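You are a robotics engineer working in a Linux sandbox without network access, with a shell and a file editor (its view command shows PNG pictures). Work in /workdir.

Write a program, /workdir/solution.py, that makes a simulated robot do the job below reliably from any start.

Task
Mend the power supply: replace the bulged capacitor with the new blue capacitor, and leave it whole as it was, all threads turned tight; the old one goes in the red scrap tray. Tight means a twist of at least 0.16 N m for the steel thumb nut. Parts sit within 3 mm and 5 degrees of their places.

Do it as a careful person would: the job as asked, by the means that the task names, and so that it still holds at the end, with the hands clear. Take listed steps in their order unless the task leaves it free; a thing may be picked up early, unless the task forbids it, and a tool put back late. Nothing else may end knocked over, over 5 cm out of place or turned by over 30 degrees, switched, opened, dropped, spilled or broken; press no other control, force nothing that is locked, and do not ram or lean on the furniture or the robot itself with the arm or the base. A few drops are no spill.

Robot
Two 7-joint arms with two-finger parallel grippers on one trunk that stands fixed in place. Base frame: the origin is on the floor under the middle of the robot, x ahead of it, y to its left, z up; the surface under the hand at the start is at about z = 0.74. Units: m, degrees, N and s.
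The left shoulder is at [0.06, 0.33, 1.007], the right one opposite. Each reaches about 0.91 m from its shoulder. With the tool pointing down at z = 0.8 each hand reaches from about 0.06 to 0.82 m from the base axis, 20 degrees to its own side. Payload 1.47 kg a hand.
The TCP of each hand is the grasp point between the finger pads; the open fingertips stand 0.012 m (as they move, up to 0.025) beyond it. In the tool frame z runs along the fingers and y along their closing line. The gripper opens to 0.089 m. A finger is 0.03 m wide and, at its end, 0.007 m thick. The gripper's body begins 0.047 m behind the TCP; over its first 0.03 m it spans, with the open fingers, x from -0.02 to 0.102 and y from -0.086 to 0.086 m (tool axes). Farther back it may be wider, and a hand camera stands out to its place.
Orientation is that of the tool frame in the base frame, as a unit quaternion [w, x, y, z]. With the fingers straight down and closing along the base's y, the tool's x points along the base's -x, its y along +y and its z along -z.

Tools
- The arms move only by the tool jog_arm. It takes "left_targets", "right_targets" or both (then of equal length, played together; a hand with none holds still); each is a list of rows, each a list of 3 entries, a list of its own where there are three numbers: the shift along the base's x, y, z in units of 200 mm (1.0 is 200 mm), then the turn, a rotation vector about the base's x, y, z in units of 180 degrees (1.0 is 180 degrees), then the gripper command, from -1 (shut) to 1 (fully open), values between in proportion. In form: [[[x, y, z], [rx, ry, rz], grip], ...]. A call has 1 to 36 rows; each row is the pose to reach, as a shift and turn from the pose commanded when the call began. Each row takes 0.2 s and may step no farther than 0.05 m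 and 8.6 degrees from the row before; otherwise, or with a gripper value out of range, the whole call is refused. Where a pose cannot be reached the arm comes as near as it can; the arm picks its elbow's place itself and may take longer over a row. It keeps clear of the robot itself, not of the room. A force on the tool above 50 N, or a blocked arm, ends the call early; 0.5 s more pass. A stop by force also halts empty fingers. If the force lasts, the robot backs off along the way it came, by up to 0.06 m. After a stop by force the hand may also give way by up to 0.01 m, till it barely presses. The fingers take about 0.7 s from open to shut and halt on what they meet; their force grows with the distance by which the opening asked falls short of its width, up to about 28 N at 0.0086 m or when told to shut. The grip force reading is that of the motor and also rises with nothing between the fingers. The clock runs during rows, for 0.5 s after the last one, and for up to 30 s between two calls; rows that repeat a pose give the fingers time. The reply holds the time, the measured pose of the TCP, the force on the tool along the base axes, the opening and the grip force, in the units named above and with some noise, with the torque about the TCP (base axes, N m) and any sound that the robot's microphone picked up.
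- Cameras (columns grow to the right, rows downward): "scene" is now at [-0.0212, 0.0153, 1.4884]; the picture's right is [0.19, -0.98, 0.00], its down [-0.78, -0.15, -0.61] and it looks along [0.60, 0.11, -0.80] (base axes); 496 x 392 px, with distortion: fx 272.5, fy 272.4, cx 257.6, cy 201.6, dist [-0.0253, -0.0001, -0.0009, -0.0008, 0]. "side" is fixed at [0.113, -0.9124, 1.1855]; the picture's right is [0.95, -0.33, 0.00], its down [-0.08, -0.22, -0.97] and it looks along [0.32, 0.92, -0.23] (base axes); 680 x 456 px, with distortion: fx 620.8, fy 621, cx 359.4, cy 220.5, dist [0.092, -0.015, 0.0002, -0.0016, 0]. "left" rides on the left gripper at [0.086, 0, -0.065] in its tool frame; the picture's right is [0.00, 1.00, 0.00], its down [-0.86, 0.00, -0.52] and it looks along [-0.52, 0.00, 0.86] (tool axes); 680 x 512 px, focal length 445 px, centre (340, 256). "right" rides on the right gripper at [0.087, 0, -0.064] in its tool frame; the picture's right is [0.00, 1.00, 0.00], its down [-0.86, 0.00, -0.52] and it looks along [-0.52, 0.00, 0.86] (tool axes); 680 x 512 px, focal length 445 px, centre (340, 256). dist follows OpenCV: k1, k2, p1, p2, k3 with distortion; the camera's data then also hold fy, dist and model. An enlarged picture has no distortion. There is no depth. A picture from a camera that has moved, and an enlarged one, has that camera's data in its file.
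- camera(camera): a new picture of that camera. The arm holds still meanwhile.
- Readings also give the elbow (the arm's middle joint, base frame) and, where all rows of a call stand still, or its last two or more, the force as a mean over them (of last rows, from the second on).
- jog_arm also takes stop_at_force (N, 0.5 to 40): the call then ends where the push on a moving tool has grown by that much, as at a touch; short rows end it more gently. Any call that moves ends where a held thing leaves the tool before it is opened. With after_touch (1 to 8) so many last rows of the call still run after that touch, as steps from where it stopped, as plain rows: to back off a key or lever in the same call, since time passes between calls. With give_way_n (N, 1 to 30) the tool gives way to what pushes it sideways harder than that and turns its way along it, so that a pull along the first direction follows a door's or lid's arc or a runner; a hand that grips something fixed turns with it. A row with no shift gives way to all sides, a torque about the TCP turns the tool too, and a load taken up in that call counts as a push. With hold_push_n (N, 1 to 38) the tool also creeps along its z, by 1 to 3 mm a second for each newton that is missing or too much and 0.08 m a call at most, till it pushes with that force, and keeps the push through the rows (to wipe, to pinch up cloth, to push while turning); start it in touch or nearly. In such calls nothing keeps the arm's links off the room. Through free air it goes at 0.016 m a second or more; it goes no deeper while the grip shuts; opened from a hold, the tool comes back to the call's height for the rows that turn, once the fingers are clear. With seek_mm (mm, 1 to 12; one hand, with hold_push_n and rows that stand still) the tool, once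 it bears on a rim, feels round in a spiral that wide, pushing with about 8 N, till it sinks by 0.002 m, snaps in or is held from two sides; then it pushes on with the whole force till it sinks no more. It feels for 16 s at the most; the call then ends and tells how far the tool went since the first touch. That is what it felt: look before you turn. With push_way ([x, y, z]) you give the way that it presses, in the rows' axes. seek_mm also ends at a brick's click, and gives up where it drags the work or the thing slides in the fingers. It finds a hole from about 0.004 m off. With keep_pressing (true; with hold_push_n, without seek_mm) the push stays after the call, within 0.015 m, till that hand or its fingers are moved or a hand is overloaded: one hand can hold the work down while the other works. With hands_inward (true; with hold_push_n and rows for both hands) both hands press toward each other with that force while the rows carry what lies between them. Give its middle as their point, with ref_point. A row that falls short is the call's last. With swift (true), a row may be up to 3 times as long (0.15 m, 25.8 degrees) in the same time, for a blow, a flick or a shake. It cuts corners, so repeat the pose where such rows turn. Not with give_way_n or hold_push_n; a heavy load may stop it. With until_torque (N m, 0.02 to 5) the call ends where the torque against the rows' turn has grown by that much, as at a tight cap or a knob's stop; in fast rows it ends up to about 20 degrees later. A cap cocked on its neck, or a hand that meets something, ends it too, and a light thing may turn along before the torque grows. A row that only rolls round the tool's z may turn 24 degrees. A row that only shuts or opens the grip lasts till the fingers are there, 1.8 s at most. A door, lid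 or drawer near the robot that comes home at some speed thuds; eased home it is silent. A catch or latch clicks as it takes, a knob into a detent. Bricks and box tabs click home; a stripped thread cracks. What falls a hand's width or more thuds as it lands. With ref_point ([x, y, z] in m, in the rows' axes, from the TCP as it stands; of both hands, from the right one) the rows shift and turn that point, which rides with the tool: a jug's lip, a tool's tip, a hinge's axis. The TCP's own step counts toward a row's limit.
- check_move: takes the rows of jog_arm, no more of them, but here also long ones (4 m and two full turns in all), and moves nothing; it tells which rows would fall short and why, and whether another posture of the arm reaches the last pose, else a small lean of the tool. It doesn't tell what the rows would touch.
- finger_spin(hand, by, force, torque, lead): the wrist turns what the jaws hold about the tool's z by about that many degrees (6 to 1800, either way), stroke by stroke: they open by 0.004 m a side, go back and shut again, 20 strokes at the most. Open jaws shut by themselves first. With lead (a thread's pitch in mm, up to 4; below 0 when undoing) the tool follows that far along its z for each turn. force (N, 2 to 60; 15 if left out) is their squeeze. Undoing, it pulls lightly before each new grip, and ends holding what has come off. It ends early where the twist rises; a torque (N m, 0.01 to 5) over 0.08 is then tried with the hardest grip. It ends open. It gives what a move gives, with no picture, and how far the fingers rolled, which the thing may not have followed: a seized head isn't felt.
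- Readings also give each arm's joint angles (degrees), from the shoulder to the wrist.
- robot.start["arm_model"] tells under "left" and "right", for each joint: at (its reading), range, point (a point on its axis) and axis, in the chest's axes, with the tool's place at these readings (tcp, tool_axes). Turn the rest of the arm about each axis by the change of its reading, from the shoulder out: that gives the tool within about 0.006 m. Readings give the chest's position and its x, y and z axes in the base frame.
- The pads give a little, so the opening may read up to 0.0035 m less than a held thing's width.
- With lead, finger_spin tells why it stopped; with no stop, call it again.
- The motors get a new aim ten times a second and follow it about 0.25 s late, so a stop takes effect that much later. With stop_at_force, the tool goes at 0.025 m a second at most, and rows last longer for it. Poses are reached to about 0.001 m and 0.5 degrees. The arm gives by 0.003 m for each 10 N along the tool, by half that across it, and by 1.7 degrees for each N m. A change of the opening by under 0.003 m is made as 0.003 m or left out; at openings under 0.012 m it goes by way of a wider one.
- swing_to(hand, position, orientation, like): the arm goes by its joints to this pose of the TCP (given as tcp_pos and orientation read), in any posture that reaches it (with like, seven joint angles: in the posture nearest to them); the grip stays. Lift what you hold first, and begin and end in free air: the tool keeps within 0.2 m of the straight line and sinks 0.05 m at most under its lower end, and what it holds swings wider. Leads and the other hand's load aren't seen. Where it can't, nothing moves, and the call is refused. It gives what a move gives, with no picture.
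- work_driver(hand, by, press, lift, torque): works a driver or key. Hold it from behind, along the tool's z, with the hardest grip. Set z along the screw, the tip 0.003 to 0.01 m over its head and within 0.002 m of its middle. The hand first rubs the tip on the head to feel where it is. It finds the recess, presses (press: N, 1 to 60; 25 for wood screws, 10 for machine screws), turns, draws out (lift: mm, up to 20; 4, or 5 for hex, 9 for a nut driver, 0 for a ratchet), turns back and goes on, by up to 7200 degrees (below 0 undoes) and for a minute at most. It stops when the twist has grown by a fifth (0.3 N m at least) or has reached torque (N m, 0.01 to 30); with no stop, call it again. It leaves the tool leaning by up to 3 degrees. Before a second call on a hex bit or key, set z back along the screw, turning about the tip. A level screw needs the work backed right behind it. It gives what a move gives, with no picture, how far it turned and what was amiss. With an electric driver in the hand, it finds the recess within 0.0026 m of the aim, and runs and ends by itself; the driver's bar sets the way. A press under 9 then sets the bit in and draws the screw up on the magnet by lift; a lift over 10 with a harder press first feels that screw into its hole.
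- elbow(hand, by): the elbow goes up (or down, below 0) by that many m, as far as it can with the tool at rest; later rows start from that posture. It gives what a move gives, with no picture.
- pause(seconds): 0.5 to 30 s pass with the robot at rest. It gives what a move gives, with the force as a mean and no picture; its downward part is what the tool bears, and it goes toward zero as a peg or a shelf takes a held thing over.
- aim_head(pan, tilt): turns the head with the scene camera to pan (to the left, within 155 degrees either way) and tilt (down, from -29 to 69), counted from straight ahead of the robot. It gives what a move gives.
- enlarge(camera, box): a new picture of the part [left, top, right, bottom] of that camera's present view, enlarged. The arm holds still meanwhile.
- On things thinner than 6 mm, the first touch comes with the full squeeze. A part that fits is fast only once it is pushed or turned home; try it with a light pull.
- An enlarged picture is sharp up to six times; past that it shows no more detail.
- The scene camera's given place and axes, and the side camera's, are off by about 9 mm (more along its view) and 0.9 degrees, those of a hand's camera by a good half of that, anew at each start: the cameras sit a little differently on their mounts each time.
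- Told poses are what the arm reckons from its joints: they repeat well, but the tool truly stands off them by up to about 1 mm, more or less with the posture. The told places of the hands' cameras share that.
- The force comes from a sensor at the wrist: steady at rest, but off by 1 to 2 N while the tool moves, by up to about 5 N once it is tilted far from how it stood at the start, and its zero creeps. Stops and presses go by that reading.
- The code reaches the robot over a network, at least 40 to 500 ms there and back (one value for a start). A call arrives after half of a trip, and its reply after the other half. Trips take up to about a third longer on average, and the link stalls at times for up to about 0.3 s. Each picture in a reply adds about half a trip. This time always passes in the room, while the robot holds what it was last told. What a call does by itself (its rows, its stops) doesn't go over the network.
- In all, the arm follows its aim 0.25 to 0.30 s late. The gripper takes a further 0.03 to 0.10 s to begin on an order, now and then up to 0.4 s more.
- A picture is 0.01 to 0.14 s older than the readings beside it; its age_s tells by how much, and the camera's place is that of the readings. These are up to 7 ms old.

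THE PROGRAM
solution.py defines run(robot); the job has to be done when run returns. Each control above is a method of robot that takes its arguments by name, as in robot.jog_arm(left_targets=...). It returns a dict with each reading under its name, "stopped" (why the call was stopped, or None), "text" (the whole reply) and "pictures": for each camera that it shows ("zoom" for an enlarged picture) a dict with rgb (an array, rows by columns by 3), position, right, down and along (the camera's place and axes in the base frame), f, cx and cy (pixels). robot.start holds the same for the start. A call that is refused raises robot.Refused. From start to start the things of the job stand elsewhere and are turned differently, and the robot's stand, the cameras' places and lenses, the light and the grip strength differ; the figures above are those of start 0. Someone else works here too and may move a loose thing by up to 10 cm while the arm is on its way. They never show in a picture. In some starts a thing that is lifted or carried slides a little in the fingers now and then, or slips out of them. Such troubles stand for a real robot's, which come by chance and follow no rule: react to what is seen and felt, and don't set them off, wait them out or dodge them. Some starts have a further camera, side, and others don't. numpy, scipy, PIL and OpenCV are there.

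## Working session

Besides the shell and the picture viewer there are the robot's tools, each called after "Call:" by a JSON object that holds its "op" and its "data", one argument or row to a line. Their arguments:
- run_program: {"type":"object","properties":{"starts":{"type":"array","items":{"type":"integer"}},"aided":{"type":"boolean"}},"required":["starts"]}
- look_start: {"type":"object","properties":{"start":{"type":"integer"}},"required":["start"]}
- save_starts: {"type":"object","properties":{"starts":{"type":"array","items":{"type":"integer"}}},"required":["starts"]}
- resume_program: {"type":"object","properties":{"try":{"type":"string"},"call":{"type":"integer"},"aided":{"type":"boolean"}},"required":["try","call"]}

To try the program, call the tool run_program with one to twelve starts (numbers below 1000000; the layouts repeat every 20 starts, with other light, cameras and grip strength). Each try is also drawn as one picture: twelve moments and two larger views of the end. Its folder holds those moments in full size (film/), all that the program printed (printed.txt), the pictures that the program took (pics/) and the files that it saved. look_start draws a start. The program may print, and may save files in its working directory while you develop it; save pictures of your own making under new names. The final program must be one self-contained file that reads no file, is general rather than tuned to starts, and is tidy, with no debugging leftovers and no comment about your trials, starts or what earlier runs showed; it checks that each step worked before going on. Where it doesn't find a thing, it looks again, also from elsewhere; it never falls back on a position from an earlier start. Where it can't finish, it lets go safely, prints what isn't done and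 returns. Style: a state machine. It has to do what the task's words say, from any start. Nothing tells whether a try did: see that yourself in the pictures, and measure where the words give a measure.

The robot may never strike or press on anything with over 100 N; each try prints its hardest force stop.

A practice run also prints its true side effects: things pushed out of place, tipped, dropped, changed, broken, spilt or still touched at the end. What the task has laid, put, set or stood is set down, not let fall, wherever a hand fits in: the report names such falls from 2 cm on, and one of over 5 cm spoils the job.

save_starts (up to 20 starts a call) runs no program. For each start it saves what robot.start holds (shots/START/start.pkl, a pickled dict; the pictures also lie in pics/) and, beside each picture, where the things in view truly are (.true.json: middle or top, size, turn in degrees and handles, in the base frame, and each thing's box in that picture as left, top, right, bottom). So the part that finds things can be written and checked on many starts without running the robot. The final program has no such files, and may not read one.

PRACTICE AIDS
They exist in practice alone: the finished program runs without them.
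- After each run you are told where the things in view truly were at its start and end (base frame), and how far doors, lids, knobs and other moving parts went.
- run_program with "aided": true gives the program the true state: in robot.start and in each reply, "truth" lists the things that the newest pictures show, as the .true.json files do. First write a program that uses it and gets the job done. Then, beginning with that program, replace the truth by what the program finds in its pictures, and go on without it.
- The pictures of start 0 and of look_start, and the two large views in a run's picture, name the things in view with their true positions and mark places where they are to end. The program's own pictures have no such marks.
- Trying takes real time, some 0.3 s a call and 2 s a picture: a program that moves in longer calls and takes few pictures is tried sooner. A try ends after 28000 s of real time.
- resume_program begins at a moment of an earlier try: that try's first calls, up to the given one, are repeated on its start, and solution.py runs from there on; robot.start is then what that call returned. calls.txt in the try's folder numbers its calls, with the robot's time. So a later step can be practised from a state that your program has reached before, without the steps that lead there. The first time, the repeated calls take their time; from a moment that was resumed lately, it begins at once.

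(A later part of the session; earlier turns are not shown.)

```bash
cd /workdir && cat src/30_picture.py src/35_shapes.py src/40_calib.py src/45_find.py
```

```text
# ---------------------------------------------------------------- pictures

def paint(hue, spread, saturation):
    """Make a test that rates pixels from 0 to 1 for having this colour."""
    def rate(rgb):
        hsv = cv2.cvtColor(np.ascontiguousarray(rgb, np.float32) / 255, cv2.COLOR_RGB2HSV)
        near = 1 - (np.abs(wrap(hsv[..., 0] - hue)) - spread) / 6
        return np.clip(np.minimum(near, (hsv[..., 1] - saturation) / 0.08), 0, 1)
    return rate


GREEN, RED, BLUE = paint(138, 38, 0.1), paint(6, 12, 0.42), paint(229, 11, 0.42)
WOOD, BROWN = paint(35, 12, 0.28), paint(24, 16, 0.2)


@dataclass(eq=False)
class Shape:
    """How a thing looks: convex solids and rims about the middle of its top, its colour, its symmetry.

    Rims face up; each of the marks comes with the way that it faces.
    """
    solids: list
    rims: list
    colour: object = None
    period: float = 0.0
    least_merit: float = 0.55
    marks: tuple = ()

    @property
    def size(self):
        return max(np.linalg.norm(solid, axis=1).max() for solid in self.solids)

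    def silhouettes(self, pose, eye):
        """For each solid, the corners on its outline as seen from eye."""
        return [solid[cv2.convexHull(np.float32(cast(pose.outer(solid), eye, pose.pos[2]) - pose.pos[:2]),
                                     returnPoints=False)[:, 0]] for solid in self.solids]

    def edges(self, pose, eye, spacing):
        """Points on the edges that show from eye, in the thing's frame, and their normals as cast on its level."""
        outlines = self.silhouettes(pose, eye)
        hulls = [np.float32(cast(pose.outer(line), eye, pose.pos[2]) - pose.pos[:2]) for line in outlines]
        marks = [mark for mark, way in [*((rim, UP) for rim in self.rims), *self.marks] if (pose.inner(eye) - mark[0]) @ way > 0]
        points, onward = [], []
        for index, line in enumerate(outlines + marks):
            others = [hull for other, hull in enumerate(hulls) if index < len(hulls) and other != index]
            for a, b in zip(line, np.roll(line, -1, axis=0)):
                count = math.ceil(np.linalg.norm(b - a) / spacing)
                middle = cast(pose.outer((a + b) / 2), eye, pose.pos[2]) - pose.pos[:2]
                if all(cv2.pointPolygonTest(hull, tuple(middle), False) < 0 for hull in others):
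                    points += [a + (b - a) * (i + 0.5) / count for i in range(count)]
                    onward += [(b - a) / np.linalg.norm(b - a) * 1e-4] * count
        points = np.array(points)
        along = cast(pose.outer(points + onward), eye, pose.pos[2]) - cast(pose.outer(points), eye, pose.pos[2])
        return points, along[:, ::-1] * [1, -1] / np.maximum(np.linalg.norm(along, axis=1, keepdims=True), 1e-12)


def cast(points, eye, z):
    """Where the lines of sight from eye through the points meet the level z."""
    rays = np.asarray(points) - eye
    return eye[:2] + rays[..., :2] * ((z - eye[2]) / np.minimum(rays[..., 2:], -1e-3))


@dataclass
class Sighting:
    """A fitted pose, the share of its edges that the picture bears out, the share in view, the share with its colour."""
    shape: Shape
    pose: Pose
    support: float
    seen: float
    tint: float

    @property
    def merit(self):
        return self.support * min(self.seen / 0.4, 1) * min(self.tint / 0.25, 1)

    @property
    def sure(self):
        return self.merit > self.shape.least_merit


class Picture:
    """A picture and its camera; mount is the measured error of the told camera pose, in the camera's axes.

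    What lies in the blinds is ignored, and so is what a screen of known things hides.
    """

    def __init__(self, data, mount=np.zeros(6), blinds=()):
        self.data, self.screen = data, None
        self.rgb = cv2.GaussianBlur(data["rgb"].astype(np.float32), (0, 0), 0.8)
        self.remount(mount)
        self.clear = np.pad(np.ones(np.array(self.rgb.shape[:2]) - 6, np.float32), 3)
        for blind in blinds:
            cv2.fillConvexPoly(self.clear, cv2.convexHull(np.int32(self.project(blind).clip(-9999, 9999))), 0)
        self.clear = cv2.erode(self.clear, np.ones((7, 7)))

    def remount(self, mount):
        told = np.array([self.data["right"], self.data["down"], self.data["along"]], float).T
        self.eye = np.array(self.data["position"], float) + told @ mount[:3]
        self.axes = told @ turn(mount[3:])

    def project(self, points):
        """Pixels (column, row) of points given as an array [..., 3]."""
        local = (np.asarray(points) - self.eye) @ self.axes
        depth = np.maximum(local[..., 2], 1e-4)
        x, y = local[..., 0] / depth, local[..., 1] / depth
        if "dist" in self.data:
            k1, k2, p1, p2, k3 = self.data["dist"]
            r = np.minimum(x * x + y * y, 3.0)
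            gain = 1 + k1 * r + k2 * r ** 2 + k3 * r ** 3
            x, y = (x * gain + 2 * p1 * x * y + p2 * (r + 2 * x * x),
                    y * gain + p1 * (r + 2 * y * y) + 2 * p2 * x * y)
        return np.stack([self.data["cx"] + self.data["f"] * x,
                         self.data["cy"] + self.data.get("fy", self.data["f"]) * y], axis=-1)

    def grain(self, points):
        """The size of a pixel at the points."""
        return np.maximum((np.asarray(points) - self.eye) @ self.axes[:, 2], 0.02) / self.data["f"]

    def sample(self, points, blur=0.0):
        """Colours at a two-dimensional array of points, and whether each of them is in plain view."""
        pixels = np.float32(self.project(points).clip(-9999, 9999))
        rgb = cv2.GaussianBlur(self.rgb, (0, 0), blur) if blur > 0.5 else self.rgb
        return (cv2.remap(rgb, pixels, None, cv2.INTER_LINEAR, borderMode=cv2.BORDER_REPLICATE),
                cv2.remap(self.clear, pixels, None, cv2.INTER_NEAREST))

    def plan(self, frame, half, pitch):
        """The picture laid on a frame's plane, 2 * half + 1 cells square, with x along the columns."""
        steps = np.arange(-half, half + 1) * pitch
        cells = np.stack([*np.meshgrid(steps, steps), np.zeros((len(steps), len(steps)))], axis=-1)
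        return self.sample(frame.outer(cells), 0.4 * pitch / self.grain(frame.pos))

    def scan(self, shape, guess, radius, swing, allowed=None, count=1, coarse=0.0):
        """The poses within radius and swing of the guess whose outline and colour match best, each after its score."""
        size = shape.size
        pitch = min(max(size / 24, min(radius / 50, 0.0014)), 0.002, radius / 12) if shape.period else 0.0008
        pitch = max(pitch, radius / 200, 0.7 * self.grain(guess.pos), coarse)
        arm, reach = math.ceil(1.25 * size / pitch) + 4, math.ceil(radius / pitch)
        rgb, clear = self.plan(Pose.level(guess.pos), arm + reach, pitch)
        dx, dy = (ndimage.gaussian_filter(np.sqrt(rgb), (1, 1, 0), order=order) for order in ((0, 1, 0), (1, 0, 0)))
        weight = cv2.erode(clear, np.ones((3, 3))) / ((dx * dx + dy * dy).sum(2) + 0.01)
        tint = (shape.colour(rgb) - 0.3) * clear if shape.colour else 0 * clear
        field = np.float32(np.stack([(dx * dx - dy * dy).sum(2) * weight, 2 * (dx * dy).sum(2) * weight, tint], axis=-1))
        offsets = np.stack(np.meshgrid(*[np.arange(-reach, reach + 1) * pitch] * 2, [0.0]), axis=-1)[:, :, 0]
        swing = min(swing, shape.period / 2)
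        poses = [guess.moved(rotation=UP * yaw)
                 for yaw in np.linspace(-swing, swing, 2 * math.ceil(math.radians(swing) * size / pitch / 2) + 1)]
        scores = np.array([cv2.matchTemplate(field, self.stencil(shape, pose, arm, pitch), cv2.TM_CCORR) for pose in poses])
        best = scores.max(axis=0)
        peaks = np.argwhere(best == ndimage.maximum_filter(best, 7))
        peaks = peaks[np.argsort(-best[tuple(peaks.T)])[:60]]
        peaks = (peaks[allowed(guess.pos + offsets[tuple(peaks.T)])] if allowed else peaks)[:count]
        return [(best[row, column], poses[scores[:, row, column].argmax()].moved(offsets[row, column])) for row, column in peaks]

    def find(self, shape, guess, radius, swing=0, allowed=None, **options):
        """The sighting near the guess that the picture bears out best."""
        def within(places):
            near = np.linalg.norm(places - guess.pos, axis=-1) < radius + 0.002
            return near & allowed(places) if allowed else near

        tile = 2 * radius if shape.period else min(2 * radius, np.linalg.norm(guess.pos - self.eye) / 4)
        steps = np.arange(-round(radius / tile - 0.01), round(radius / tile - 0.01) + 1) * tile
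        peaks = [peak for shift in lattice(steps, steps, (0,)) if np.linalg.norm(shift) < radius + 0.7 * tile
                 for peak in self.scan(shape, guess.moved(shift), tile / 2, swing, within, count=4)]
        poses = [pose for _, pose in sorted(peaks, key=lambda peak: -peak[0])[:2 if radius < 0.03 else 4]]
        if shape.period and radius > 0.03:
            poses = [self.scan(shape, pose, 0.015, 8)[0][1] for pose in poses]
        sightings = [self.fit(shape, pose, **options) for pose in poses or [guess]]
        return max((replace(sighting, support=0.0) if allowed and not allowed(sighting.pose.pos[None])[0] else sighting
                    for sighting in sightings), key=lambda sighting: sighting.merit)

    def find_askew(self, other, shape, centre, radius):
        """Sightings of a plate at any height and tilt, from this and another picture of the same place."""
        def settle(picture, pose, **options):
            return picture.fit(shape, pose, (16, 10, 6, 3, 2), free_height=True, tilts=pose.axes.T[:2], **options)

        singles = []
        for picture in (self, other):
            peaks = [peak for z in BENCH_Z + np.arange(0.005, 0.13, 0.025)
                     for peak in picture.scan(shape, Pose.level(at_height(centre, z)), radius, 180, count=3, coarse=0.003)]
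            singles += [settle(picture, pose) for _, pose in sorted(peaks, key=lambda peak: -peak[0])[:8]]
        return [settle(self, single.pose, also=[other]) for single in sorted(singles, key=lambda single: -single.merit)[:10]]

    def stencil(self, shape, pose, arm, pitch):
        """What scan expects of a pose: the direction of its edges, and its colour inside them but not around."""
        def cells(points):
            flat = cast(pose.outer(points), self.eye, pose.pos[2]) - pose.pos[:2]
            return np.int32(np.round(flat / pitch + arm))

        stencil = np.zeros((2 * arm + 1, 2 * arm + 1, 3), np.float32)
        points, normals = shape.edges(pose, self.eye, pitch)
        (columns, rows), (nx, ny) = cells(points).clip(0, 2 * arm).T, normals.T
        np.add.at(stencil[..., :2], (rows, columns), np.stack([nx * nx - ny * ny, 2 * nx * ny], axis=1) / len(points))
        inside = np.zeros(stencil.shape[:2], np.uint8)
        cv2.fillConvexPoly(inside, cells(shape.silhouettes(pose, self.eye)[0]), 1)
        around = cv2.dilate(inside, np.ones((9, 9))) - inside
        stencil[..., 2] = inside / inside.sum() - 0.5 * around / max(around.sum(), 1)
        return stencil

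    def fit(self, shape, pose, reaches=(5, 3, 2), free_height=False, tilts=(), also=()):
        """Draw a pose onto the nearest edges, here and in the pictures of also.

        reaches are the half widths of the search in pixels, tilts the axes about which the pose may tip.
        """
        pivots = np.array([UP * (shape.period > 0), *tilts])
        for reach in reaches:
            matches = [EdgeMatch(picture, shape, pose, reach) for picture in (self, *also)]

            def shifted(change):
                return pose.moved(change[:3] * [0.001, 0.001, 0.001 * free_height], change[3:] @ pivots)

            def misfit(change):
                trial = shifted(change)
                return np.concatenate([*(match.weight * match.errors(trial) for match in matches), 0.05 * change])

            pose = shifted(least_squares(misfit, np.zeros(3 + len(pivots)), loss="cauchy", f_scale=reach / 4, max_nfev=12).x)
        borne_out, seen, total = sum(match.counts(pose) for match in matches)
        body = shape.solids[0]
        inside = (body + np.roll(body, 1, axis=0) + body.mean(axis=0)) / 3
        tint = max(picture.share(shape.colour, pose, inside) for picture in (self, *also)) if shape.colour else 1.0
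        return Sighting(shape, pose, math.sqrt((borne_out / np.maximum(seen, 1)).prod()), (seen / total).min(), tint)

    def share(self, colour, pose, points):
        """How much of what shows of these points of a frame has the colour."""
        rgb, clear = self.sample(pose.outer(points)[None])
        return float((colour(rgb) * clear).sum() / max(clear.sum(), 1))


class EdgeMatch:
    """The edges of a shape in some pose, each point with the strongest change of colour within reach pixels of it."""

    def __init__(self, picture, shape, pose, reach):
        self.eye, self.level = picture.eye, pose.pos[2]
        self.points, self.normals = shape.edges(pose, self.eye, min(shape.size / 16, 0.002))
        flat = cast(pose.outer(self.points), self.eye, self.level)
        spots, across = np.insert(flat, 2, self.level, axis=1), np.insert(self.normals, 2, 0, axis=1)
        self.grain = np.maximum(picture.grain(spots), min(reach, 5) * 1e-4)
        steps = np.arange(-reach - 1, reach + 1.1, 0.5)
        lines = spots[:, None] + np.outer(self.grain, steps)[..., None] * across[:, None]
        along = (np.cross(across, UP) * self.grain[:, None])[:, None]
        samples = [picture.sample(lines + along * side) for side in (-1.5, 0, 1.5)]
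        profile, self.seen = sum(rgb for rgb, _ in samples) / 3, samples[1][1].min(axis=1) > 0
        if picture.screen:
            self.seen &= picture.screen.shows(pose.outer(self.points), self.eye)
        contrast = np.linalg.norm(profile[:, 2:] - profile[:, :-2], axis=2)
        peak = 1 + (contrast * np.exp(-(steps[1:-1] / reach) ** 2 / 2))[:, 1:-1].argmax(axis=1)
        before, top, after = (contrast[np.arange(len(peak)), peak + side] for side in (-1, 0, 1))
        offset = steps[1:-1][peak] + 0.25 * np.clip((before - after) / np.minimum(before - 2 * top + after, -1e-6), -2, 2)
        self.found = flat + self.normals * (offset * self.grain)[:, None]
        self.weight = self.seen * np.clip(top / 8, 0, 1)

    def errors(self, pose):
        """By how many pixels each point of a pose misses the edge found for it."""
        return ((cast(pose.outer(self.points), self.eye, self.level) - self.found) * self.normals).sum(axis=1) / self.grain

    def counts(self, pose):
        """How many points are borne out, in view and there at all; each for the edges across and along the shape."""
        lengthwise = (self.normals @ heading(pose.yaw)[:2]) ** 2
        kinds = [self.weight * (np.abs(self.errors(pose)) < 1.2), self.seen, np.ones(len(self.seen))]
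        return np.array(kinds) @ np.array([lengthwise, 1 - lengthwise]).T



def slab(length, width, height, colour=None, holes=(), period=180, corner=0.0):
    top = oblong(length, width, corner=corner)
    return Shape([np.vstack([top, top - UP * height])], [top, *holes], colour, period)


def can(top, colour=None):
    """A capacitor whose sleeve ends at top: lying, it is known by its colour; standing, by its bare metal disc."""
    body = [circle(CAP_DISC_RADIUS + 0.0015, top), circle(CAP_RADIUS, top - 0.002), circle(CAP_RADIUS, PLUG_LENGTH - CAP_LENGTH + 0.001)]
    plug = [circle(PLUG_RADIUS, PLUG_LENGTH - CAP_LENGTH), circle(PLUG_RADIUS, -CAP_LENGTH)]
    return Shape([np.vstack(body), np.vstack(plug)], [] if colour else [circle(CAP_DISC_RADIUS, top)], colour, 360 if colour else 0)


STUD_HOLES = [circle(HOLE_RADIUS, x=side * STUD_SPAN / 2, count=24) for side in (-1, 1)]
HOLE = Shape([circle(HOLE_RADIUS, count=24)], [])
COVER = slab(0.2, 0.056, 0.06, GREEN, STUD_HOLES)
STRIP = slab(0.19, 0.047, 0.004, RED, STUD_HOLES)
BAR = slab(0.184, 0.028, 0.006, None, STUD_HOLES)
PLATES = COVER, STRIP, BAR
TRAY = slab(0.1265, 0.0965, 0.028, RED, corner=0.003)
BLOCK = slab(0.07, 0.07, 0.018, WOOD, [circle(0.007)], period=90)
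NUT = Shape([np.vstack([circle(NUT_RADIUS), circle(NUT_RADIUS, -NUT_HEAD_HEIGHT)]),
             np.vstack([circle(NUT_COLLAR_RADIUS, -NUT_HEAD_HEIGHT), circle(NUT_COLLAR_RADIUS, -NUT_HEIGHT)])],
            [circle(NUT_RADIUS), circle(NUT_BORE_RADIUS)], least_merit=0.62,
            marks=((circle(NUT_RADIUS, -NUT_HEAD_HEIGHT), -UP), (circle(NUT_COLLAR_RADIUS, -NUT_HEIGHT), -UP),
                   (circle(NUT_BORE_RADIUS, -NUT_HEIGHT), -UP)))
KNURL = tuple((np.array([point - UP * 0.001, point - UP * 0.009]), point) for point in circle(NUT_RADIUS, count=12))
LYING_NUT = replace(NUT, period=360, marks=NUT.marks + KNURL)
NEW_CAP, LYING_NEW_CAP = can(0.0), can(0.0, BLUE)
OLD_CAP, LYING_OLD_CAP = can(-0.0035), can(-0.0035, BROWN)


def stud_places(supply, z):
    return supply.at(z).outer([[-STUD_SPAN / 2, 0, 0], [STUD_SPAN / 2, 0, 0]])


def adjust_mount(pictures, supply):
    """Find the error of a hand camera's told pose, and the supply's frame, from the nuts in several pictures.

    The first picture has to show the whole cover, whose long edges give the supply's yaw.
    """
    mount = np.zeros(6)
    for radius in (0.025, 0.004):
        marks = []
        for picture in pictures:
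            picture.remount(mount)
            for index, place in enumerate(stud_places(supply, NUT_TOP_Z)):
                if picture.sample(place[None, None])[1].all():
                    nut = picture.find(NUT, Pose.level(place), radius, free_height=True)
                    if nut.sure and nut.seen > 0.7:
                        marks.append((picture, index, picture.project(nut.pose.pos)))
        if len(marks) < 5:
            raise Trouble("the nuts did not show in enough pictures")

        def unpack(values):
            return values[:6] * ([0.001] * 3 + [1] * 3), supply.moved([values[6] / 1000, values[7] / 1000, 0], UP * values[8])

        def misfit(values):
            trial_mount, trial_supply = unpack(values)
            errors = [values[:3] / 15, values[3:6] / 2]
            for picture, index, pixel in marks:
                picture.remount(trial_mount)
                errors.append(picture.project(stud_places(trial_supply, NUT_TOP_Z)[index]) - pixel)
            return np.concatenate(errors)

        result = least_squares(misfit, least_squares(misfit, np.zeros(9), loss="soft_l1").x, loss="cauchy")
        mount, supply = unpack(result.x)
    pictures[0].remount(mount)
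    skew = wrap(pictures[0].fit(COVER, supply.at(COVER_TOP_Z)).pose.yaw - supply.yaw)
    best_known = stud_places(supply, 0.0)[Counter(index for _, index, _ in marks).most_common(1)[0][0]]
    return mount, screw(supply, best_known, skew, 90, lead=0)[-1]


def bench_edge(picture, supply, outward, across):
    """How far the bench goes on from the supply's middle: the first step in colour that runs right across."""
    distances = np.arange(0.16, 0.6, 0.003)
    rgb, clear = picture.sample(at_height(supply.pos, BENCH_Z) + distances[:, None, None] * outward
                                + np.linspace(*across, 40)[:, None] * np.cross(UP, outward))
    steps = np.linalg.norm(np.log(rgb[4:] + 8) - np.log(rgb[:-4] + 8), axis=2) + (1 - clear[4:])
    crossing = np.quantile(steps, 0.35, axis=1)
    first = int(np.argmax(crossing > min(0.2, crossing.max() / 2)))
    return distances[2 + first + int(crossing[first:first + 5].argmax())]


def cross_pose(picture, cap):
    """An upright capacitor's pose as the cross on its top gives it, turned by as little as fits; None in glare."""
    pitch, arm, reach = 0.0002, 32, 12
    grey = picture.plan(cap, arm + reach, pitch)[0].mean(axis=2)
    darkness = np.float32(np.log((cv2.morphologyEx(grey, cv2.MORPH_CLOSE, np.ones((9, 9))) + 5) / (grey + 5)))
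    x, y = np.meshgrid(*[np.arange(-arm, arm + 1)] * 2)
    angles, scores = np.arange(-45, 45, 0.5), []
    for cos, sin, _ in map(heading, angles + 45):
        lines = np.exp(-np.minimum(abs(x * cos + y * sin), abs(x * sin - y * cos)) ** 2 / 2) * (np.hypot(x, y) < arm)
        scores.append(cv2.matchTemplate(darkness, np.float32(lines), cv2.TM_CCOEFF_NORMED))
    index, row, column = np.unravel_index(np.argmax(scores), np.shape(scores))
    if scores[index][row, column] < 0.45:
        return None
    return cap @ Pose.level([(column - reach) * pitch, (row - reach) * pitch, 0], angles[index])


def stripe_pose(picture, cap):
    """An upright capacitor's pose with x toward its stripe, which lies between two arms of the cross; None in glare."""
    cap = cross_pose(picture, cap)
    if cap is None:
        return None
    sides = [cap @ Pose.level([0, 0, -0.0004], angle) for angle in (0, 90, 180, 270)]
    paleness = [np.median(picture.sample(side.outer(lattice((0.0112, 0.0118), np.linspace(-0.002, 0.002, 7), (0,)))[None])[0][..., 0])
                for side in sides]
    return sides[int(np.argmax(paleness))].at(cap.pos[2]) if max(paleness) > 1.5 * sorted(paleness)[-2] else None
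```

```bash
cd /workdir && cat src/50_parts.py
```

```text
# ---------------------------------------------------------------- the parts and the room for them

@dataclass(frozen=True)
class Grip:
    """A way to take a part: the tool's yaw against the part's, its pitch, its slide toward the camera's side,
    the play of the open jaws, how much deeper than usual the fingers go, and by how much the part is then righted."""
    yaw: float
    pitch: float = 0.0
    slide: float = 0.0
    play: float = 0.007
    deeper: float = 0.0
    righting: int = 0


@dataclass(eq=False)
class Part:
    """A thing of the job. Its frame lies in the middle of its top.

    home is its pose in the supply's frame, pose where it lies loose, spot where it is to be set down. While it is
    lost it has no pose: last is where it went missing, and refuted holds the poses where it turned out not to be.
    """
    name: str
    shape: Shape
    depth: float = 0.0
    home: Pose = None
    pose: Pose = None
    spot: Pose = None
    fitted: bool = False
    lying_shape: Shape = None
    arm: Arm = None
    pitch: float = 0.0
    twist: float = 0.0
    last: Pose = None
    refuted: tuple = ()
    hemmed_in: bool = False
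    in_the_way: bool = False

    @property
    def corners(self):
        points = np.vstack(self.shape.solids)
        return points.min(axis=0), points.max(axis=0)

    @property
    def height(self):
        return -self.corners[0][2]

    @property
    def half_width(self):
        return self.corners[1][1]

    @property
    def points(self):
        low, high = self.corners
        return lattice(*(np.linspace(a, b, 2 + int((b - a) / step)) for a, b, step in zip(low, high, (0.025, 0.03, 0.07))))

    def box(self, pose):
        """The level box around it in a pose."""
        frame = Pose.level(pose.pos, pose.yaw)
        points = frame.inner(pose.outer(np.vstack(self.shape.solids)))
        return box_between(frame, points.min(axis=0), points.max(axis=0))

    def surroundings(self, pose, margin):
        frame, half = self.box(pose)
        return frame, half + [margin, margin, 0.1]

    def boxes(self, pose):
        """The room that it takes up: the tray is hollow."""
        if self.shape is not TRAY:
            return [self.box(pose)]
        low, high = self.corners
        inner_low, inner_high = low + [0.008, 0.008, TRAY_FLOOR_Z - BENCH_Z], high - 0.008
        return [*(box_between(pose, low, np.where(axis, inner_low, high)) for axis in np.eye(3)),
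                *(box_between(pose, np.where(axis, inner_high, low), high) for axis in np.eye(3)[:2])]

    def floor(self, pose):
        frame, half = self.box(pose)
        return frame.pos[2] - half[2]

    def middle(self, pose):
        return pose.outer([0, 0, -self.height / 2])

    def hidden(self, pose, clutter, eye):
        """The share of it that other things hide from an eye."""
        return 1 - clutter.shows(pose.outer(self.shape.solids[0][::1 + len(self.shape.solids[0]) // 10]), eye).mean()

    def lose(self, pose):
        self.fitted, self.pose, self.last, self.twist = False, None, pose, 0.0

    @property
    def tilts(self):
        """The angles at which its axis can come to rest."""
        if self.shape is NUT:
            return UPRIGHT, LYING, UPTURNED, *LEANING
        return (UPRIGHT, LYING) if self.lying_shape else (UPRIGHT,)

    def tilt(self, pose):
        """The nearest of these angles to a pose."""
        return min(self.tilts, key=lambda tilt: abs(tilt - math.degrees(math.atan2(math.hypot(*pose.axes[:2, 2]), pose.axes[2, 2]))))

    def lies(self, pose):
        """Whether it is a round thing that does not stand on an end."""
        return UPRIGHT < self.tilt(pose) < UPTURNED

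    def askew(self, pose):
        """Whether it is a plate that does not lie flat on the bench."""
        return self.shape in PLATES and not pose.near(self.resting(pose.pos, pose.yaw), 0.001, 1)

    @property
    def astray(self):
        """Whether it is loose and not known to rest on the bare bench."""
        return not self.fitted and (self.pose is None or self.askew(self.pose) or self.floor(self.pose) > BENCH_Z + 0.002)

    def resting(self, place, yaw=0.0, tilt=UPRIGHT, floor=BENCH_Z):
        """Its pose when it rests on a level."""
        pose = Pose(at_height(place, 0.0), turn(UP * yaw) @ turn([tilt, 0, 0]))
        return pose.at(floor - self.floor(pose))

    def width(self, pose, grip):
        """Its size along the closing line of the jaws."""
        if self.lies(pose):
            return self.height if grip.yaw % 180 == 0 else 2 * self.half_width
        roll = math.asin(abs(pose.axes[2, 1]))
        return 2 * self.half_width * math.cos(roll) + self.height * math.sin(roll)

    def tool_pose(self, pose, grip):
        """The tool's pose for a grip: its axis runs through the part, its fingers end at the part's depth."""
        width, axes = self.width(pose, grip), tool_axes(pose.yaw + grip.yaw, grip.pitch)
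        if self.tilt(pose) != UPRIGHT:
            point = pose.outer([0, 0, (-self.height if width == self.height else self.shape.solids[0][:, 2].min()) / 2])
            point, below = point - heading(pose.yaw + grip.yaw) * grip.slide, point[2] - self.floor(pose) - 0.0006
        else:
            point = pose.outer(-heading(grip.yaw) * grip.slide - UP * self.depth / 2)
            below = np.abs(pose.axes[2]) @ [0, self.half_width, self.depth / 2] + grip.deeper
        slant = math.radians(abs(grip.pitch))
        return Pose(point - axes[:, 2] * (tip_length(width) - (below - 0.015 * math.sin(slant)) / math.cos(slant)), axes)


def on_bench(tool):
    """The tool's pose, raised as far as it takes to keep the fingertips out of the bench."""
    return tool.moved(UP * max(0.0, BENCH_Z - 0.001 - tool.outer(hand_points(0.04))[:, 2].min()))


def box_between(frame, low, high):
    """A box as the frame in its middle and its half sizes."""
    return frame @ Pose.level(np.add(low, high) / 2), np.subtract(high, low) / 2


class Clutter:
    """Level boxes to keep clear of."""

    def __init__(self, boxes):
        self.boxes = boxes

    def gaps(self, points):
        """The distance from each point to the nearest box; below zero inside one."""
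        least = np.inf
        for frame, half in self.boxes:
            outside = np.abs(frame.inner(points)) - half
            least = np.minimum(least, np.linalg.norm(np.maximum(outside, 0), axis=-1) + np.minimum(outside.max(axis=-1), 0))
        return least

    def gap(self, points):
        return float(self.gaps(points).min())

    def floors(self, points):
        """The height of the topmost surface under each point."""
        return np.max([np.where((np.abs(frame.inner(points)) < half)[..., :2].all(axis=-1), frame.pos[2] + half[2], BENCH_Z)
                       for frame, half in self.boxes], axis=0)

    def headroom(self, points):
        """How far each set of points has to rise to pass over the bench and the boxes."""
        floors = np.max([np.where(np.linalg.norm(np.maximum(np.abs(frame.inner(points)) - half, 0)[..., :2], axis=-1) < 0.015,
                                  frame.pos[2] + half[2], BENCH_Z) for frame, half in self.boxes], axis=0)
        return (floors + 0.017 - points[..., 2]).max(axis=-1)

    def above(self, z):
        return Clutter([(frame, half) for frame, half in self.boxes if frame.pos[2] + half[2] > z])

    def shows(self, points, eye):
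        """Whether no box stands between each point and the eye."""
        rays = (eye - points) / (eye - points)[:, 2:]
        return self.gaps(points + np.arange(0, 0.1, 0.008)[:, None, None] * rays).min(axis=0) > -0.005


class Bench:
    """What is known of the bench: the supply's frame (x along its studs, y to its back), the parts, the edges."""
    CHASSIS = (((-0.135, -0.041, 0), (0.135, 0.13, DECK_Z)),
               ((-0.117, 0.06, 0), (-0.033, 0.122, BENCH_Z + 0.12)), ((0.052, 0.066, 0), (0.108, 0.12, BENCH_Z + 0.11)),
               ((-0.091, -0.009, 0), (-0.073, 0.009, STUD_TIP_Z)), ((0.073, -0.009, 0), (0.091, 0.009, STUD_TIP_Z)))
    BEHIND_SUPPLY = (((-0.25, 0.17, 0), (0.3, 0.5, BENCH_Z + 0.1)), ((-0.25, 0.21, 0), (0.3, 0.5, BENCH_Z + 0.27)))

    def __init__(self, arms):
        self.arms = arms
        self.supply = self.front = self.left = None
        self.blocked, self.misses = [], []
        self.sockets = [Pose.level([index * SOCKET_PITCH, 0, CAP_TOP_Z], -90) for index in (-1, 0, 1)]
        self.nuts = [Part(f"{side} thumb nut", NUT, 0.012, Pose.level([sign * STUD_SPAN / 2, 0, NUT_TOP_Z]), fitted=True,
                          lying_shape=LYING_NUT) for side, sign in (("left", -1), ("right", 1))]
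        self.plates = [Part(name, shape, depth, Pose.level([0, 0, CAP_TOP_Z + rise]), fitted=True)
                       for name, shape, depth, rise in (("cover", COVER, 0.022, 0.013), ("insulating strip", STRIP, 0.0036, 0.01),
                                                        ("clamp bar", BAR, 0.0055, 0.006))]
        self.old = Part("bulged capacitor", OLD_CAP, 0.025, self.sockets[1], fitted=True, lying_shape=LYING_OLD_CAP)
        self.new = Part("new capacitor", NEW_CAP, 0.025, self.sockets[1], lying_shape=LYING_NEW_CAP)
        self.tray, self.block = Part("scrap tray", TRAY), Part("block", BLOCK)
        self.parts = [*self.nuts, *self.plates, self.old, self.new, self.tray, self.block]

    def clutter(self, *ignored, booked=()):
        boxes = [box_between(self.supply, low, high) for low, high in self.CHASSIS + self.BEHIND_SUPPLY]
        boxes += [self.new.box(self.supply @ socket) for socket in self.sockets if not socket.near(self.new.home, 0.01, 180)]
        for part in self.parts:
            if part not in ignored and (part.fitted or part.pose):
                boxes += part.boxes(self.supply @ part.home if part.fitted else part.pose)
        return Clutter(boxes + list(booked))

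    def home(self, part, arm=None):
        return (arm or part.arm).supply @ part.home

    # ---- grips

    def sweep(self, nut):
        """Half of the angle through which one stroke turns the nut."""
        return 55 if nut.pitch else 130

    def home_strain(self, part, grip):
        """How awkward it is for the part's arm to work on it in the supply with this grip."""
        home = self.home(part)
        if part.shape is NUT:
            middle = part.arm.easy_yaw(home.pos)
            return max(part.arm.strain(part.tool_pose(Pose.level(home.pos, middle + side * self.sweep(part)), Grip(0, part.pitch)), 0.03)
                       for side in (-1, 1))
        return part.arm.strain(part.tool_pose(home, grip), 0.035 + part.height)

    def home_grips(self, part):
        """The grips that suit the part's place in the supply, each with its cost."""
        if part.shape is NUT:
            strain = self.home_strain(part, None)
            return [(strain, Grip(yaw, part.pitch)) for yaw in range(0, 360, 20)]
        if part.lying_shape:
            grips = [(abs(skew) / 20, Grip(yaw + skew, part.pitch)) for yaw in (90, -90) for skew in (0, 12, -12, 24, -24)]
        else:
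            grips = [(0.0, Grip(yaw, slide=0.012)) for yaw in (0, 180)]
        return [(cost + self.home_strain(part, grip), grip) for cost, grip in grips]

    def assign(self, part):
        """Choose the arm that works on the part in the supply, and how far its hand has to lean to get there."""
        options = []
        for part.arm, part.pitch in itertools.product(self.arms, (0,) if part in self.plates else (0, 14, 20, 26)):
            cost = min(cost for cost, _ in self.home_grips(part)) + part.pitch / 12
            options.append((cost + 0.2 * flat_distance(self.home(part).pos, part.arm.shoulder), part.arm, part.pitch))
        cost, part.arm, part.pitch = min(options, key=lambda option: option[0])
        if cost == math.inf:
            raise Trouble(f"the place of the {part.name} is out of reach")

    def in_tray(self, part):
        tray = self.tray
        return bool(part.pose and tray.pose) and all(abs(tray.pose.inner(part.middle(part.pose))[:2]) < tray.corners[1][:2])

    def useful_grips(self, part, pose):
        """The arms and grips with which the part's next step can be done straight away, each with its cost."""
        if part is self.old:
            return self.any_grips(part, pose)
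        tilt = part.tilt(pose)
        if tilt == UPTURNED:
            grips = [Grip(yaw, 55, 0.015, righting=90) for yaw in range(0, 360, 15)]
        elif tilt in LEANING:
            grips = [Grip(-90, pitch, righting=45) for pitch in (20, 35)]
        else:
            grips = [Grip(-90, 55, 0.006, righting=90) if part.shape is NUT else Grip(-90, 45, righting=90)]
        if tilt != UPRIGHT:
            return [(0.0, arm, grip) for arm in self.arms for grip in grips]
        return [(cost, part.arm, grip) for cost, grip in self.home_grips(part) if cost < math.inf]

    def any_grips(self, part, pose):
        """The arms and grips that will do to move the part to a better place, each with its cost."""
        if part in self.plates:
            grips = itertools.product((0, 180), (0, 20), np.linspace(-0.08, 0.08, 17))
        elif part.lies(pose):
            grips = itertools.product((0, 90, 180, -90), (0, 20, -20), (0, 0.007, -0.007))
        else:
            grips = itertools.product(range(0, 360, 20), (0, 20), (0,))
        return [(abs(pitch) / 40 + abs(slide) * 10 + (slide / 0.06) ** 4 + (play < 0.005), arm, Grip(yaw, pitch, slide, play))
                for (yaw, pitch, slide), play, arm in itertools.product(grips, (0.007, 0.0035), self.arms)]

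    def hand_gap(self, clutter, tool, opening):
        return min(clutter.gap(tool.outer(hand_points(opening))), tool.outer(HAND_BODY)[:, 2].min() - BENCH_Z)

    def best_grip(self, part, pose, options, clutter, least_gap=0.004):
        """The cheapest of the options that the arm can reach with room for the hand, as (arm, grip), or None."""
        best = math.inf, None
        for cost, arm, grip in options:
            tool = part.tool_pose(pose, grip)
            misses = sum(tool.near(miss, 0.005, 8) for miss in self.misses)
            cost += arm.strain(tool, HOVER) + 0.3 * flat_distance(tool.pos, arm.shoulder) + 2 * misses
            if cost < best[0] and misses < 2:
                cost += arm.way_to(tool)
                width = part.width(pose, grip)
                opening = width + 2 * grip.play
                around = clutter.above(tool.outer(hand_points(opening))[:, 2].min() + 0.003)
                gap = self.hand_gap(around, tool, opening)
                cost += max(0.0, 0.014 - gap) * 150 + 4 * math.exp(-max(gap, -0.01) / 0.0025)
                if gap >= least_gap and cost < best[0] and around.gap(tool.outer(pinch_points(width, opening))) > -0.0015:
                    cost += 2 * part.hidden(pose, clutter, tool.outer(HAND_CAMERA) + UP * HOVER)
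                    best = (cost, (arm, grip)) if cost < best[0] else best
        return best[1]

    def hindrance(self, part):
        """A loose neighbour that can be taken away and without which a hand could get at the part, or None."""
        for other in (*self.nuts, self.new, self.old, *self.plates[::-1]):
            if (other is not part and other.pose and not other.fitted and not other.hemmed_in and not self.in_tray(other)
                    and flat_distance(other.pose.pos, part.pose.pos) < 0.25
                    and self.best_grip(part, part.pose, self.any_grips(part, part.pose), self.clutter(part, other), 0.001)
                    and self.best_grip(other, other.pose, self.any_grips(other, other.pose), self.clutter(other), -0.003)):
                return other
        return None

    def best_drag(self, part):
        """How to slide a hemmed-in part to where a hand can get at it: (arm, tool pose on its top, shift), or None."""
        pose, clutter = part.pose, self.clutter(part)
        around, middle = clutter.above(part.floor(pose) + 0.003), part.middle(pose)
        summit = pose.pos if part.tilt(pose) == UPRIGHT else at_height(middle, 2 * middle[2] - part.floor(pose))
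        tops = [summit + pose.axes[:, 0] * slide for slide in ((0, 0.03, -0.03, 0.06, -0.06) if part.shape in PLATES else (0,))]
        tools = [Pose(top + UP * tip_length(0.0), tool_axes(pose.yaw + yaw)) for top in tops for yaw in (0, 90, 180, 270)]
        tightest = min(self.margins(pose.outer(part.points), around), 0.002) - 0.002
        for distance, angle in itertools.product((0.02, 0.04, 0.07, 0.1), range(0, 360, 30)):
            way = np.outer(np.linspace(0, distance, 6), heading(pose.yaw + angle))
            if (self.margins(pose.outer(part.points) + way[:, None], around).min() < tightest
                    or clutter.floors(middle + way[-1]) < clutter.floors(middle) - 0.03
                    or not self.best_grip(part, pose.moved(way[-1]), self.any_grips(part, pose), clutter, 0.006)):
                continue
            for tool, arm in itertools.product(tools, self.arms):
                if all(arm.strain(tool.moved(shift), HOVER) < 2 and self.hand_gap(clutter, tool.moved(shift), 0.0) > 0.002 for shift in way):
                    return arm, tool, way[-1]
        return None

    # ---- places to put things

    def inland(self, points):
        """How far inside the bench's edges the points lie."""
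        return (self.supply.inner(points)[..., :2] + [self.left, self.front]).min(axis=-1)

    def margins(self, points, clutter):
        """For each set of points, the room between it and other things or the bench's edge."""
        return np.minimum(clutter.gaps(points), self.inland(points) - 0.005).min(axis=-1)

    def spot_cost(self, part, arm, hold, spot, clutter, room, limit=math.inf):
        """How awkward it is to set the part down there and take it up again; hold is the tool in the part's frame."""
        tool = on_bench(spot @ hold)
        cost = arm.strain(tool, HOVER) + (1.5 * arm.way_to(tool) if arm.loaded else 0.0)
        if cost >= limit:
            return math.inf
        gap = self.hand_gap(clutter, tool, (arm.load_width or 2 * part.half_width) + 0.014)
        cost += max(0.0, 0.016 - gap) * 100
        fits = gap > room - 0.004 and cost < limit and self.best_grip(part, spot, self.useful_grips(part, spot), clutter, room - 0.002)
        return cost if fits else math.inf

    def free_spot(self, part, arm, hold, clutter, tilt=UPRIGHT, pull=None, room=0.009):
        """The best pose on the bench with so much room around, or None: near the supply, or packed toward pull."""
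        places = self.supply.outer(lattice(np.arange(-self.left, 0.6, 0.0125), np.arange(-self.front, 0.16, 0.0125), (0,)))
        takers = [arm] if tilt or part is self.old else [arm, part.arm]
        stretch = np.max([np.linalg.norm((places - taker.shoulder)[:, :2], axis=1) for taker in takers], axis=0)
        places, stretch = places[stretch < 0.72], stretch[stretch < 0.72]
        ample = 0.05 if part is self.new else 0.03
        roll_off = np.maximum(0.12 - self.inland(places), 0) * (5 if part in self.plates else 25)
        options = []
        for yaw in self.supply.yaw + np.arange(0, 180, 15):
            points = places[:, None] + part.resting(np.zeros(3), yaw, tilt).outer(part.points)
            gaps = self.margins(points, clutter)
            if pull is None:
                costs = (1.5 * np.maximum(ample - gaps, 0) / ample + 2 * np.linalg.norm(places - self.supply.pos, axis=1)
                         + 4 * np.maximum(stretch - 0.58, 0) + roll_off)
            else:
                costs = -40 * (points @ pull).min(axis=1)
            options += [(cost, place, yaw) for cost, place in zip(costs[gaps > room], places[gaps > room])]
        least, best = math.inf, None
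        for cost, place, yaw in sorted(options, key=lambda option: option[0]):
            if cost >= least - 0.1:
                break
            for flip in (0, 180):
                spot = part.resting(place, yaw + flip, tilt)
                if tilt and self.margins(spot.outer(part.points), clutter) < room:
                    continue
                total = cost + self.spot_cost(part, arm, hold, spot, clutter, room, least - 0.1 - cost)
                if total < least:
                    least, best = total, spot
        return best

    def home_grip(self, part):
        return min(self.home_grips(part), key=lambda option: option[0])[1]

    def lifting_grip(self, plate):
        """On the studs there is room to grip a thin plate deep; for the bar it lies between the capacitors."""
        grip = self.home_grip(plate)
        return Grip(grip.yaw, slide=0.021 if plate.shape is BAR else grip.slide, deeper=0.008 * (plate.shape is not COVER))

    def book_spots(self):
        """Plan where the plates will lie while they are off."""
        for pull in [None, *(heading(self.supply.yaw + angle) for angle in (0, 180, 90, -90, 45, -45, 135, -135))]:
            booked = []
            for plate in self.plates:
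                home = self.home(plate)
                hold = home.inverse() @ plate.tool_pose(home, self.lifting_grip(plate))
                plate.spot = self.free_spot(plate, plate.arm, hold, self.clutter(self.new, booked=booked), pull=pull)
                booked += [plate.box(plate.spot)] if plate.spot else []
            if len(booked) == len(self.plates):
                return

    def parking_spot(self, part, arm, hold, tilt):
        """Where to set the part down: its booked spot if that is still free, else one that spares the other bookings."""
        barred = self.blocked + [other.surroundings(other.pose, 0.04) for other in self.parts if other.hemmed_in and other.pose]
        lost = [other for other in self.parts if other is not part and other.last and not (other.fitted or other.pose)]
        clutter = self.clutter(part, booked=barred)
        if (part.spot and part.tilt(part.spot) == tilt and self.margins(part.spot.outer(part.points), clutter) > 0.004
                and self.spot_cost(part, arm, hold, part.spot, clutter, 0.007) < math.inf):
            return part.spot
        waiting = [plate for plate in self.plates if plate.spot and plate is not part and tilt == UPRIGHT]
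        plates = [plate.box(plate.spot) for plate in waiting]
        fingers = [(plate.spot, np.array([0.025, plate.half_width + 0.035, 0.06])) for plate in waiting]
        for booked, room, doubt in ((plates + fingers, 0.009, 0.1), (plates, 0.009, 0.08), (plates, 0.006, 0.06),
                                    ([], 0.009, 0.03), ([], 0.005, 0.0)):
            booked = booked + barred + [other.surroundings(other.last, doubt) for other in lost]
            spot = self.free_spot(part, arm, hold, self.clutter(part, booked=booked), tilt, room=room)
            if spot:
                return spot
        return None
```

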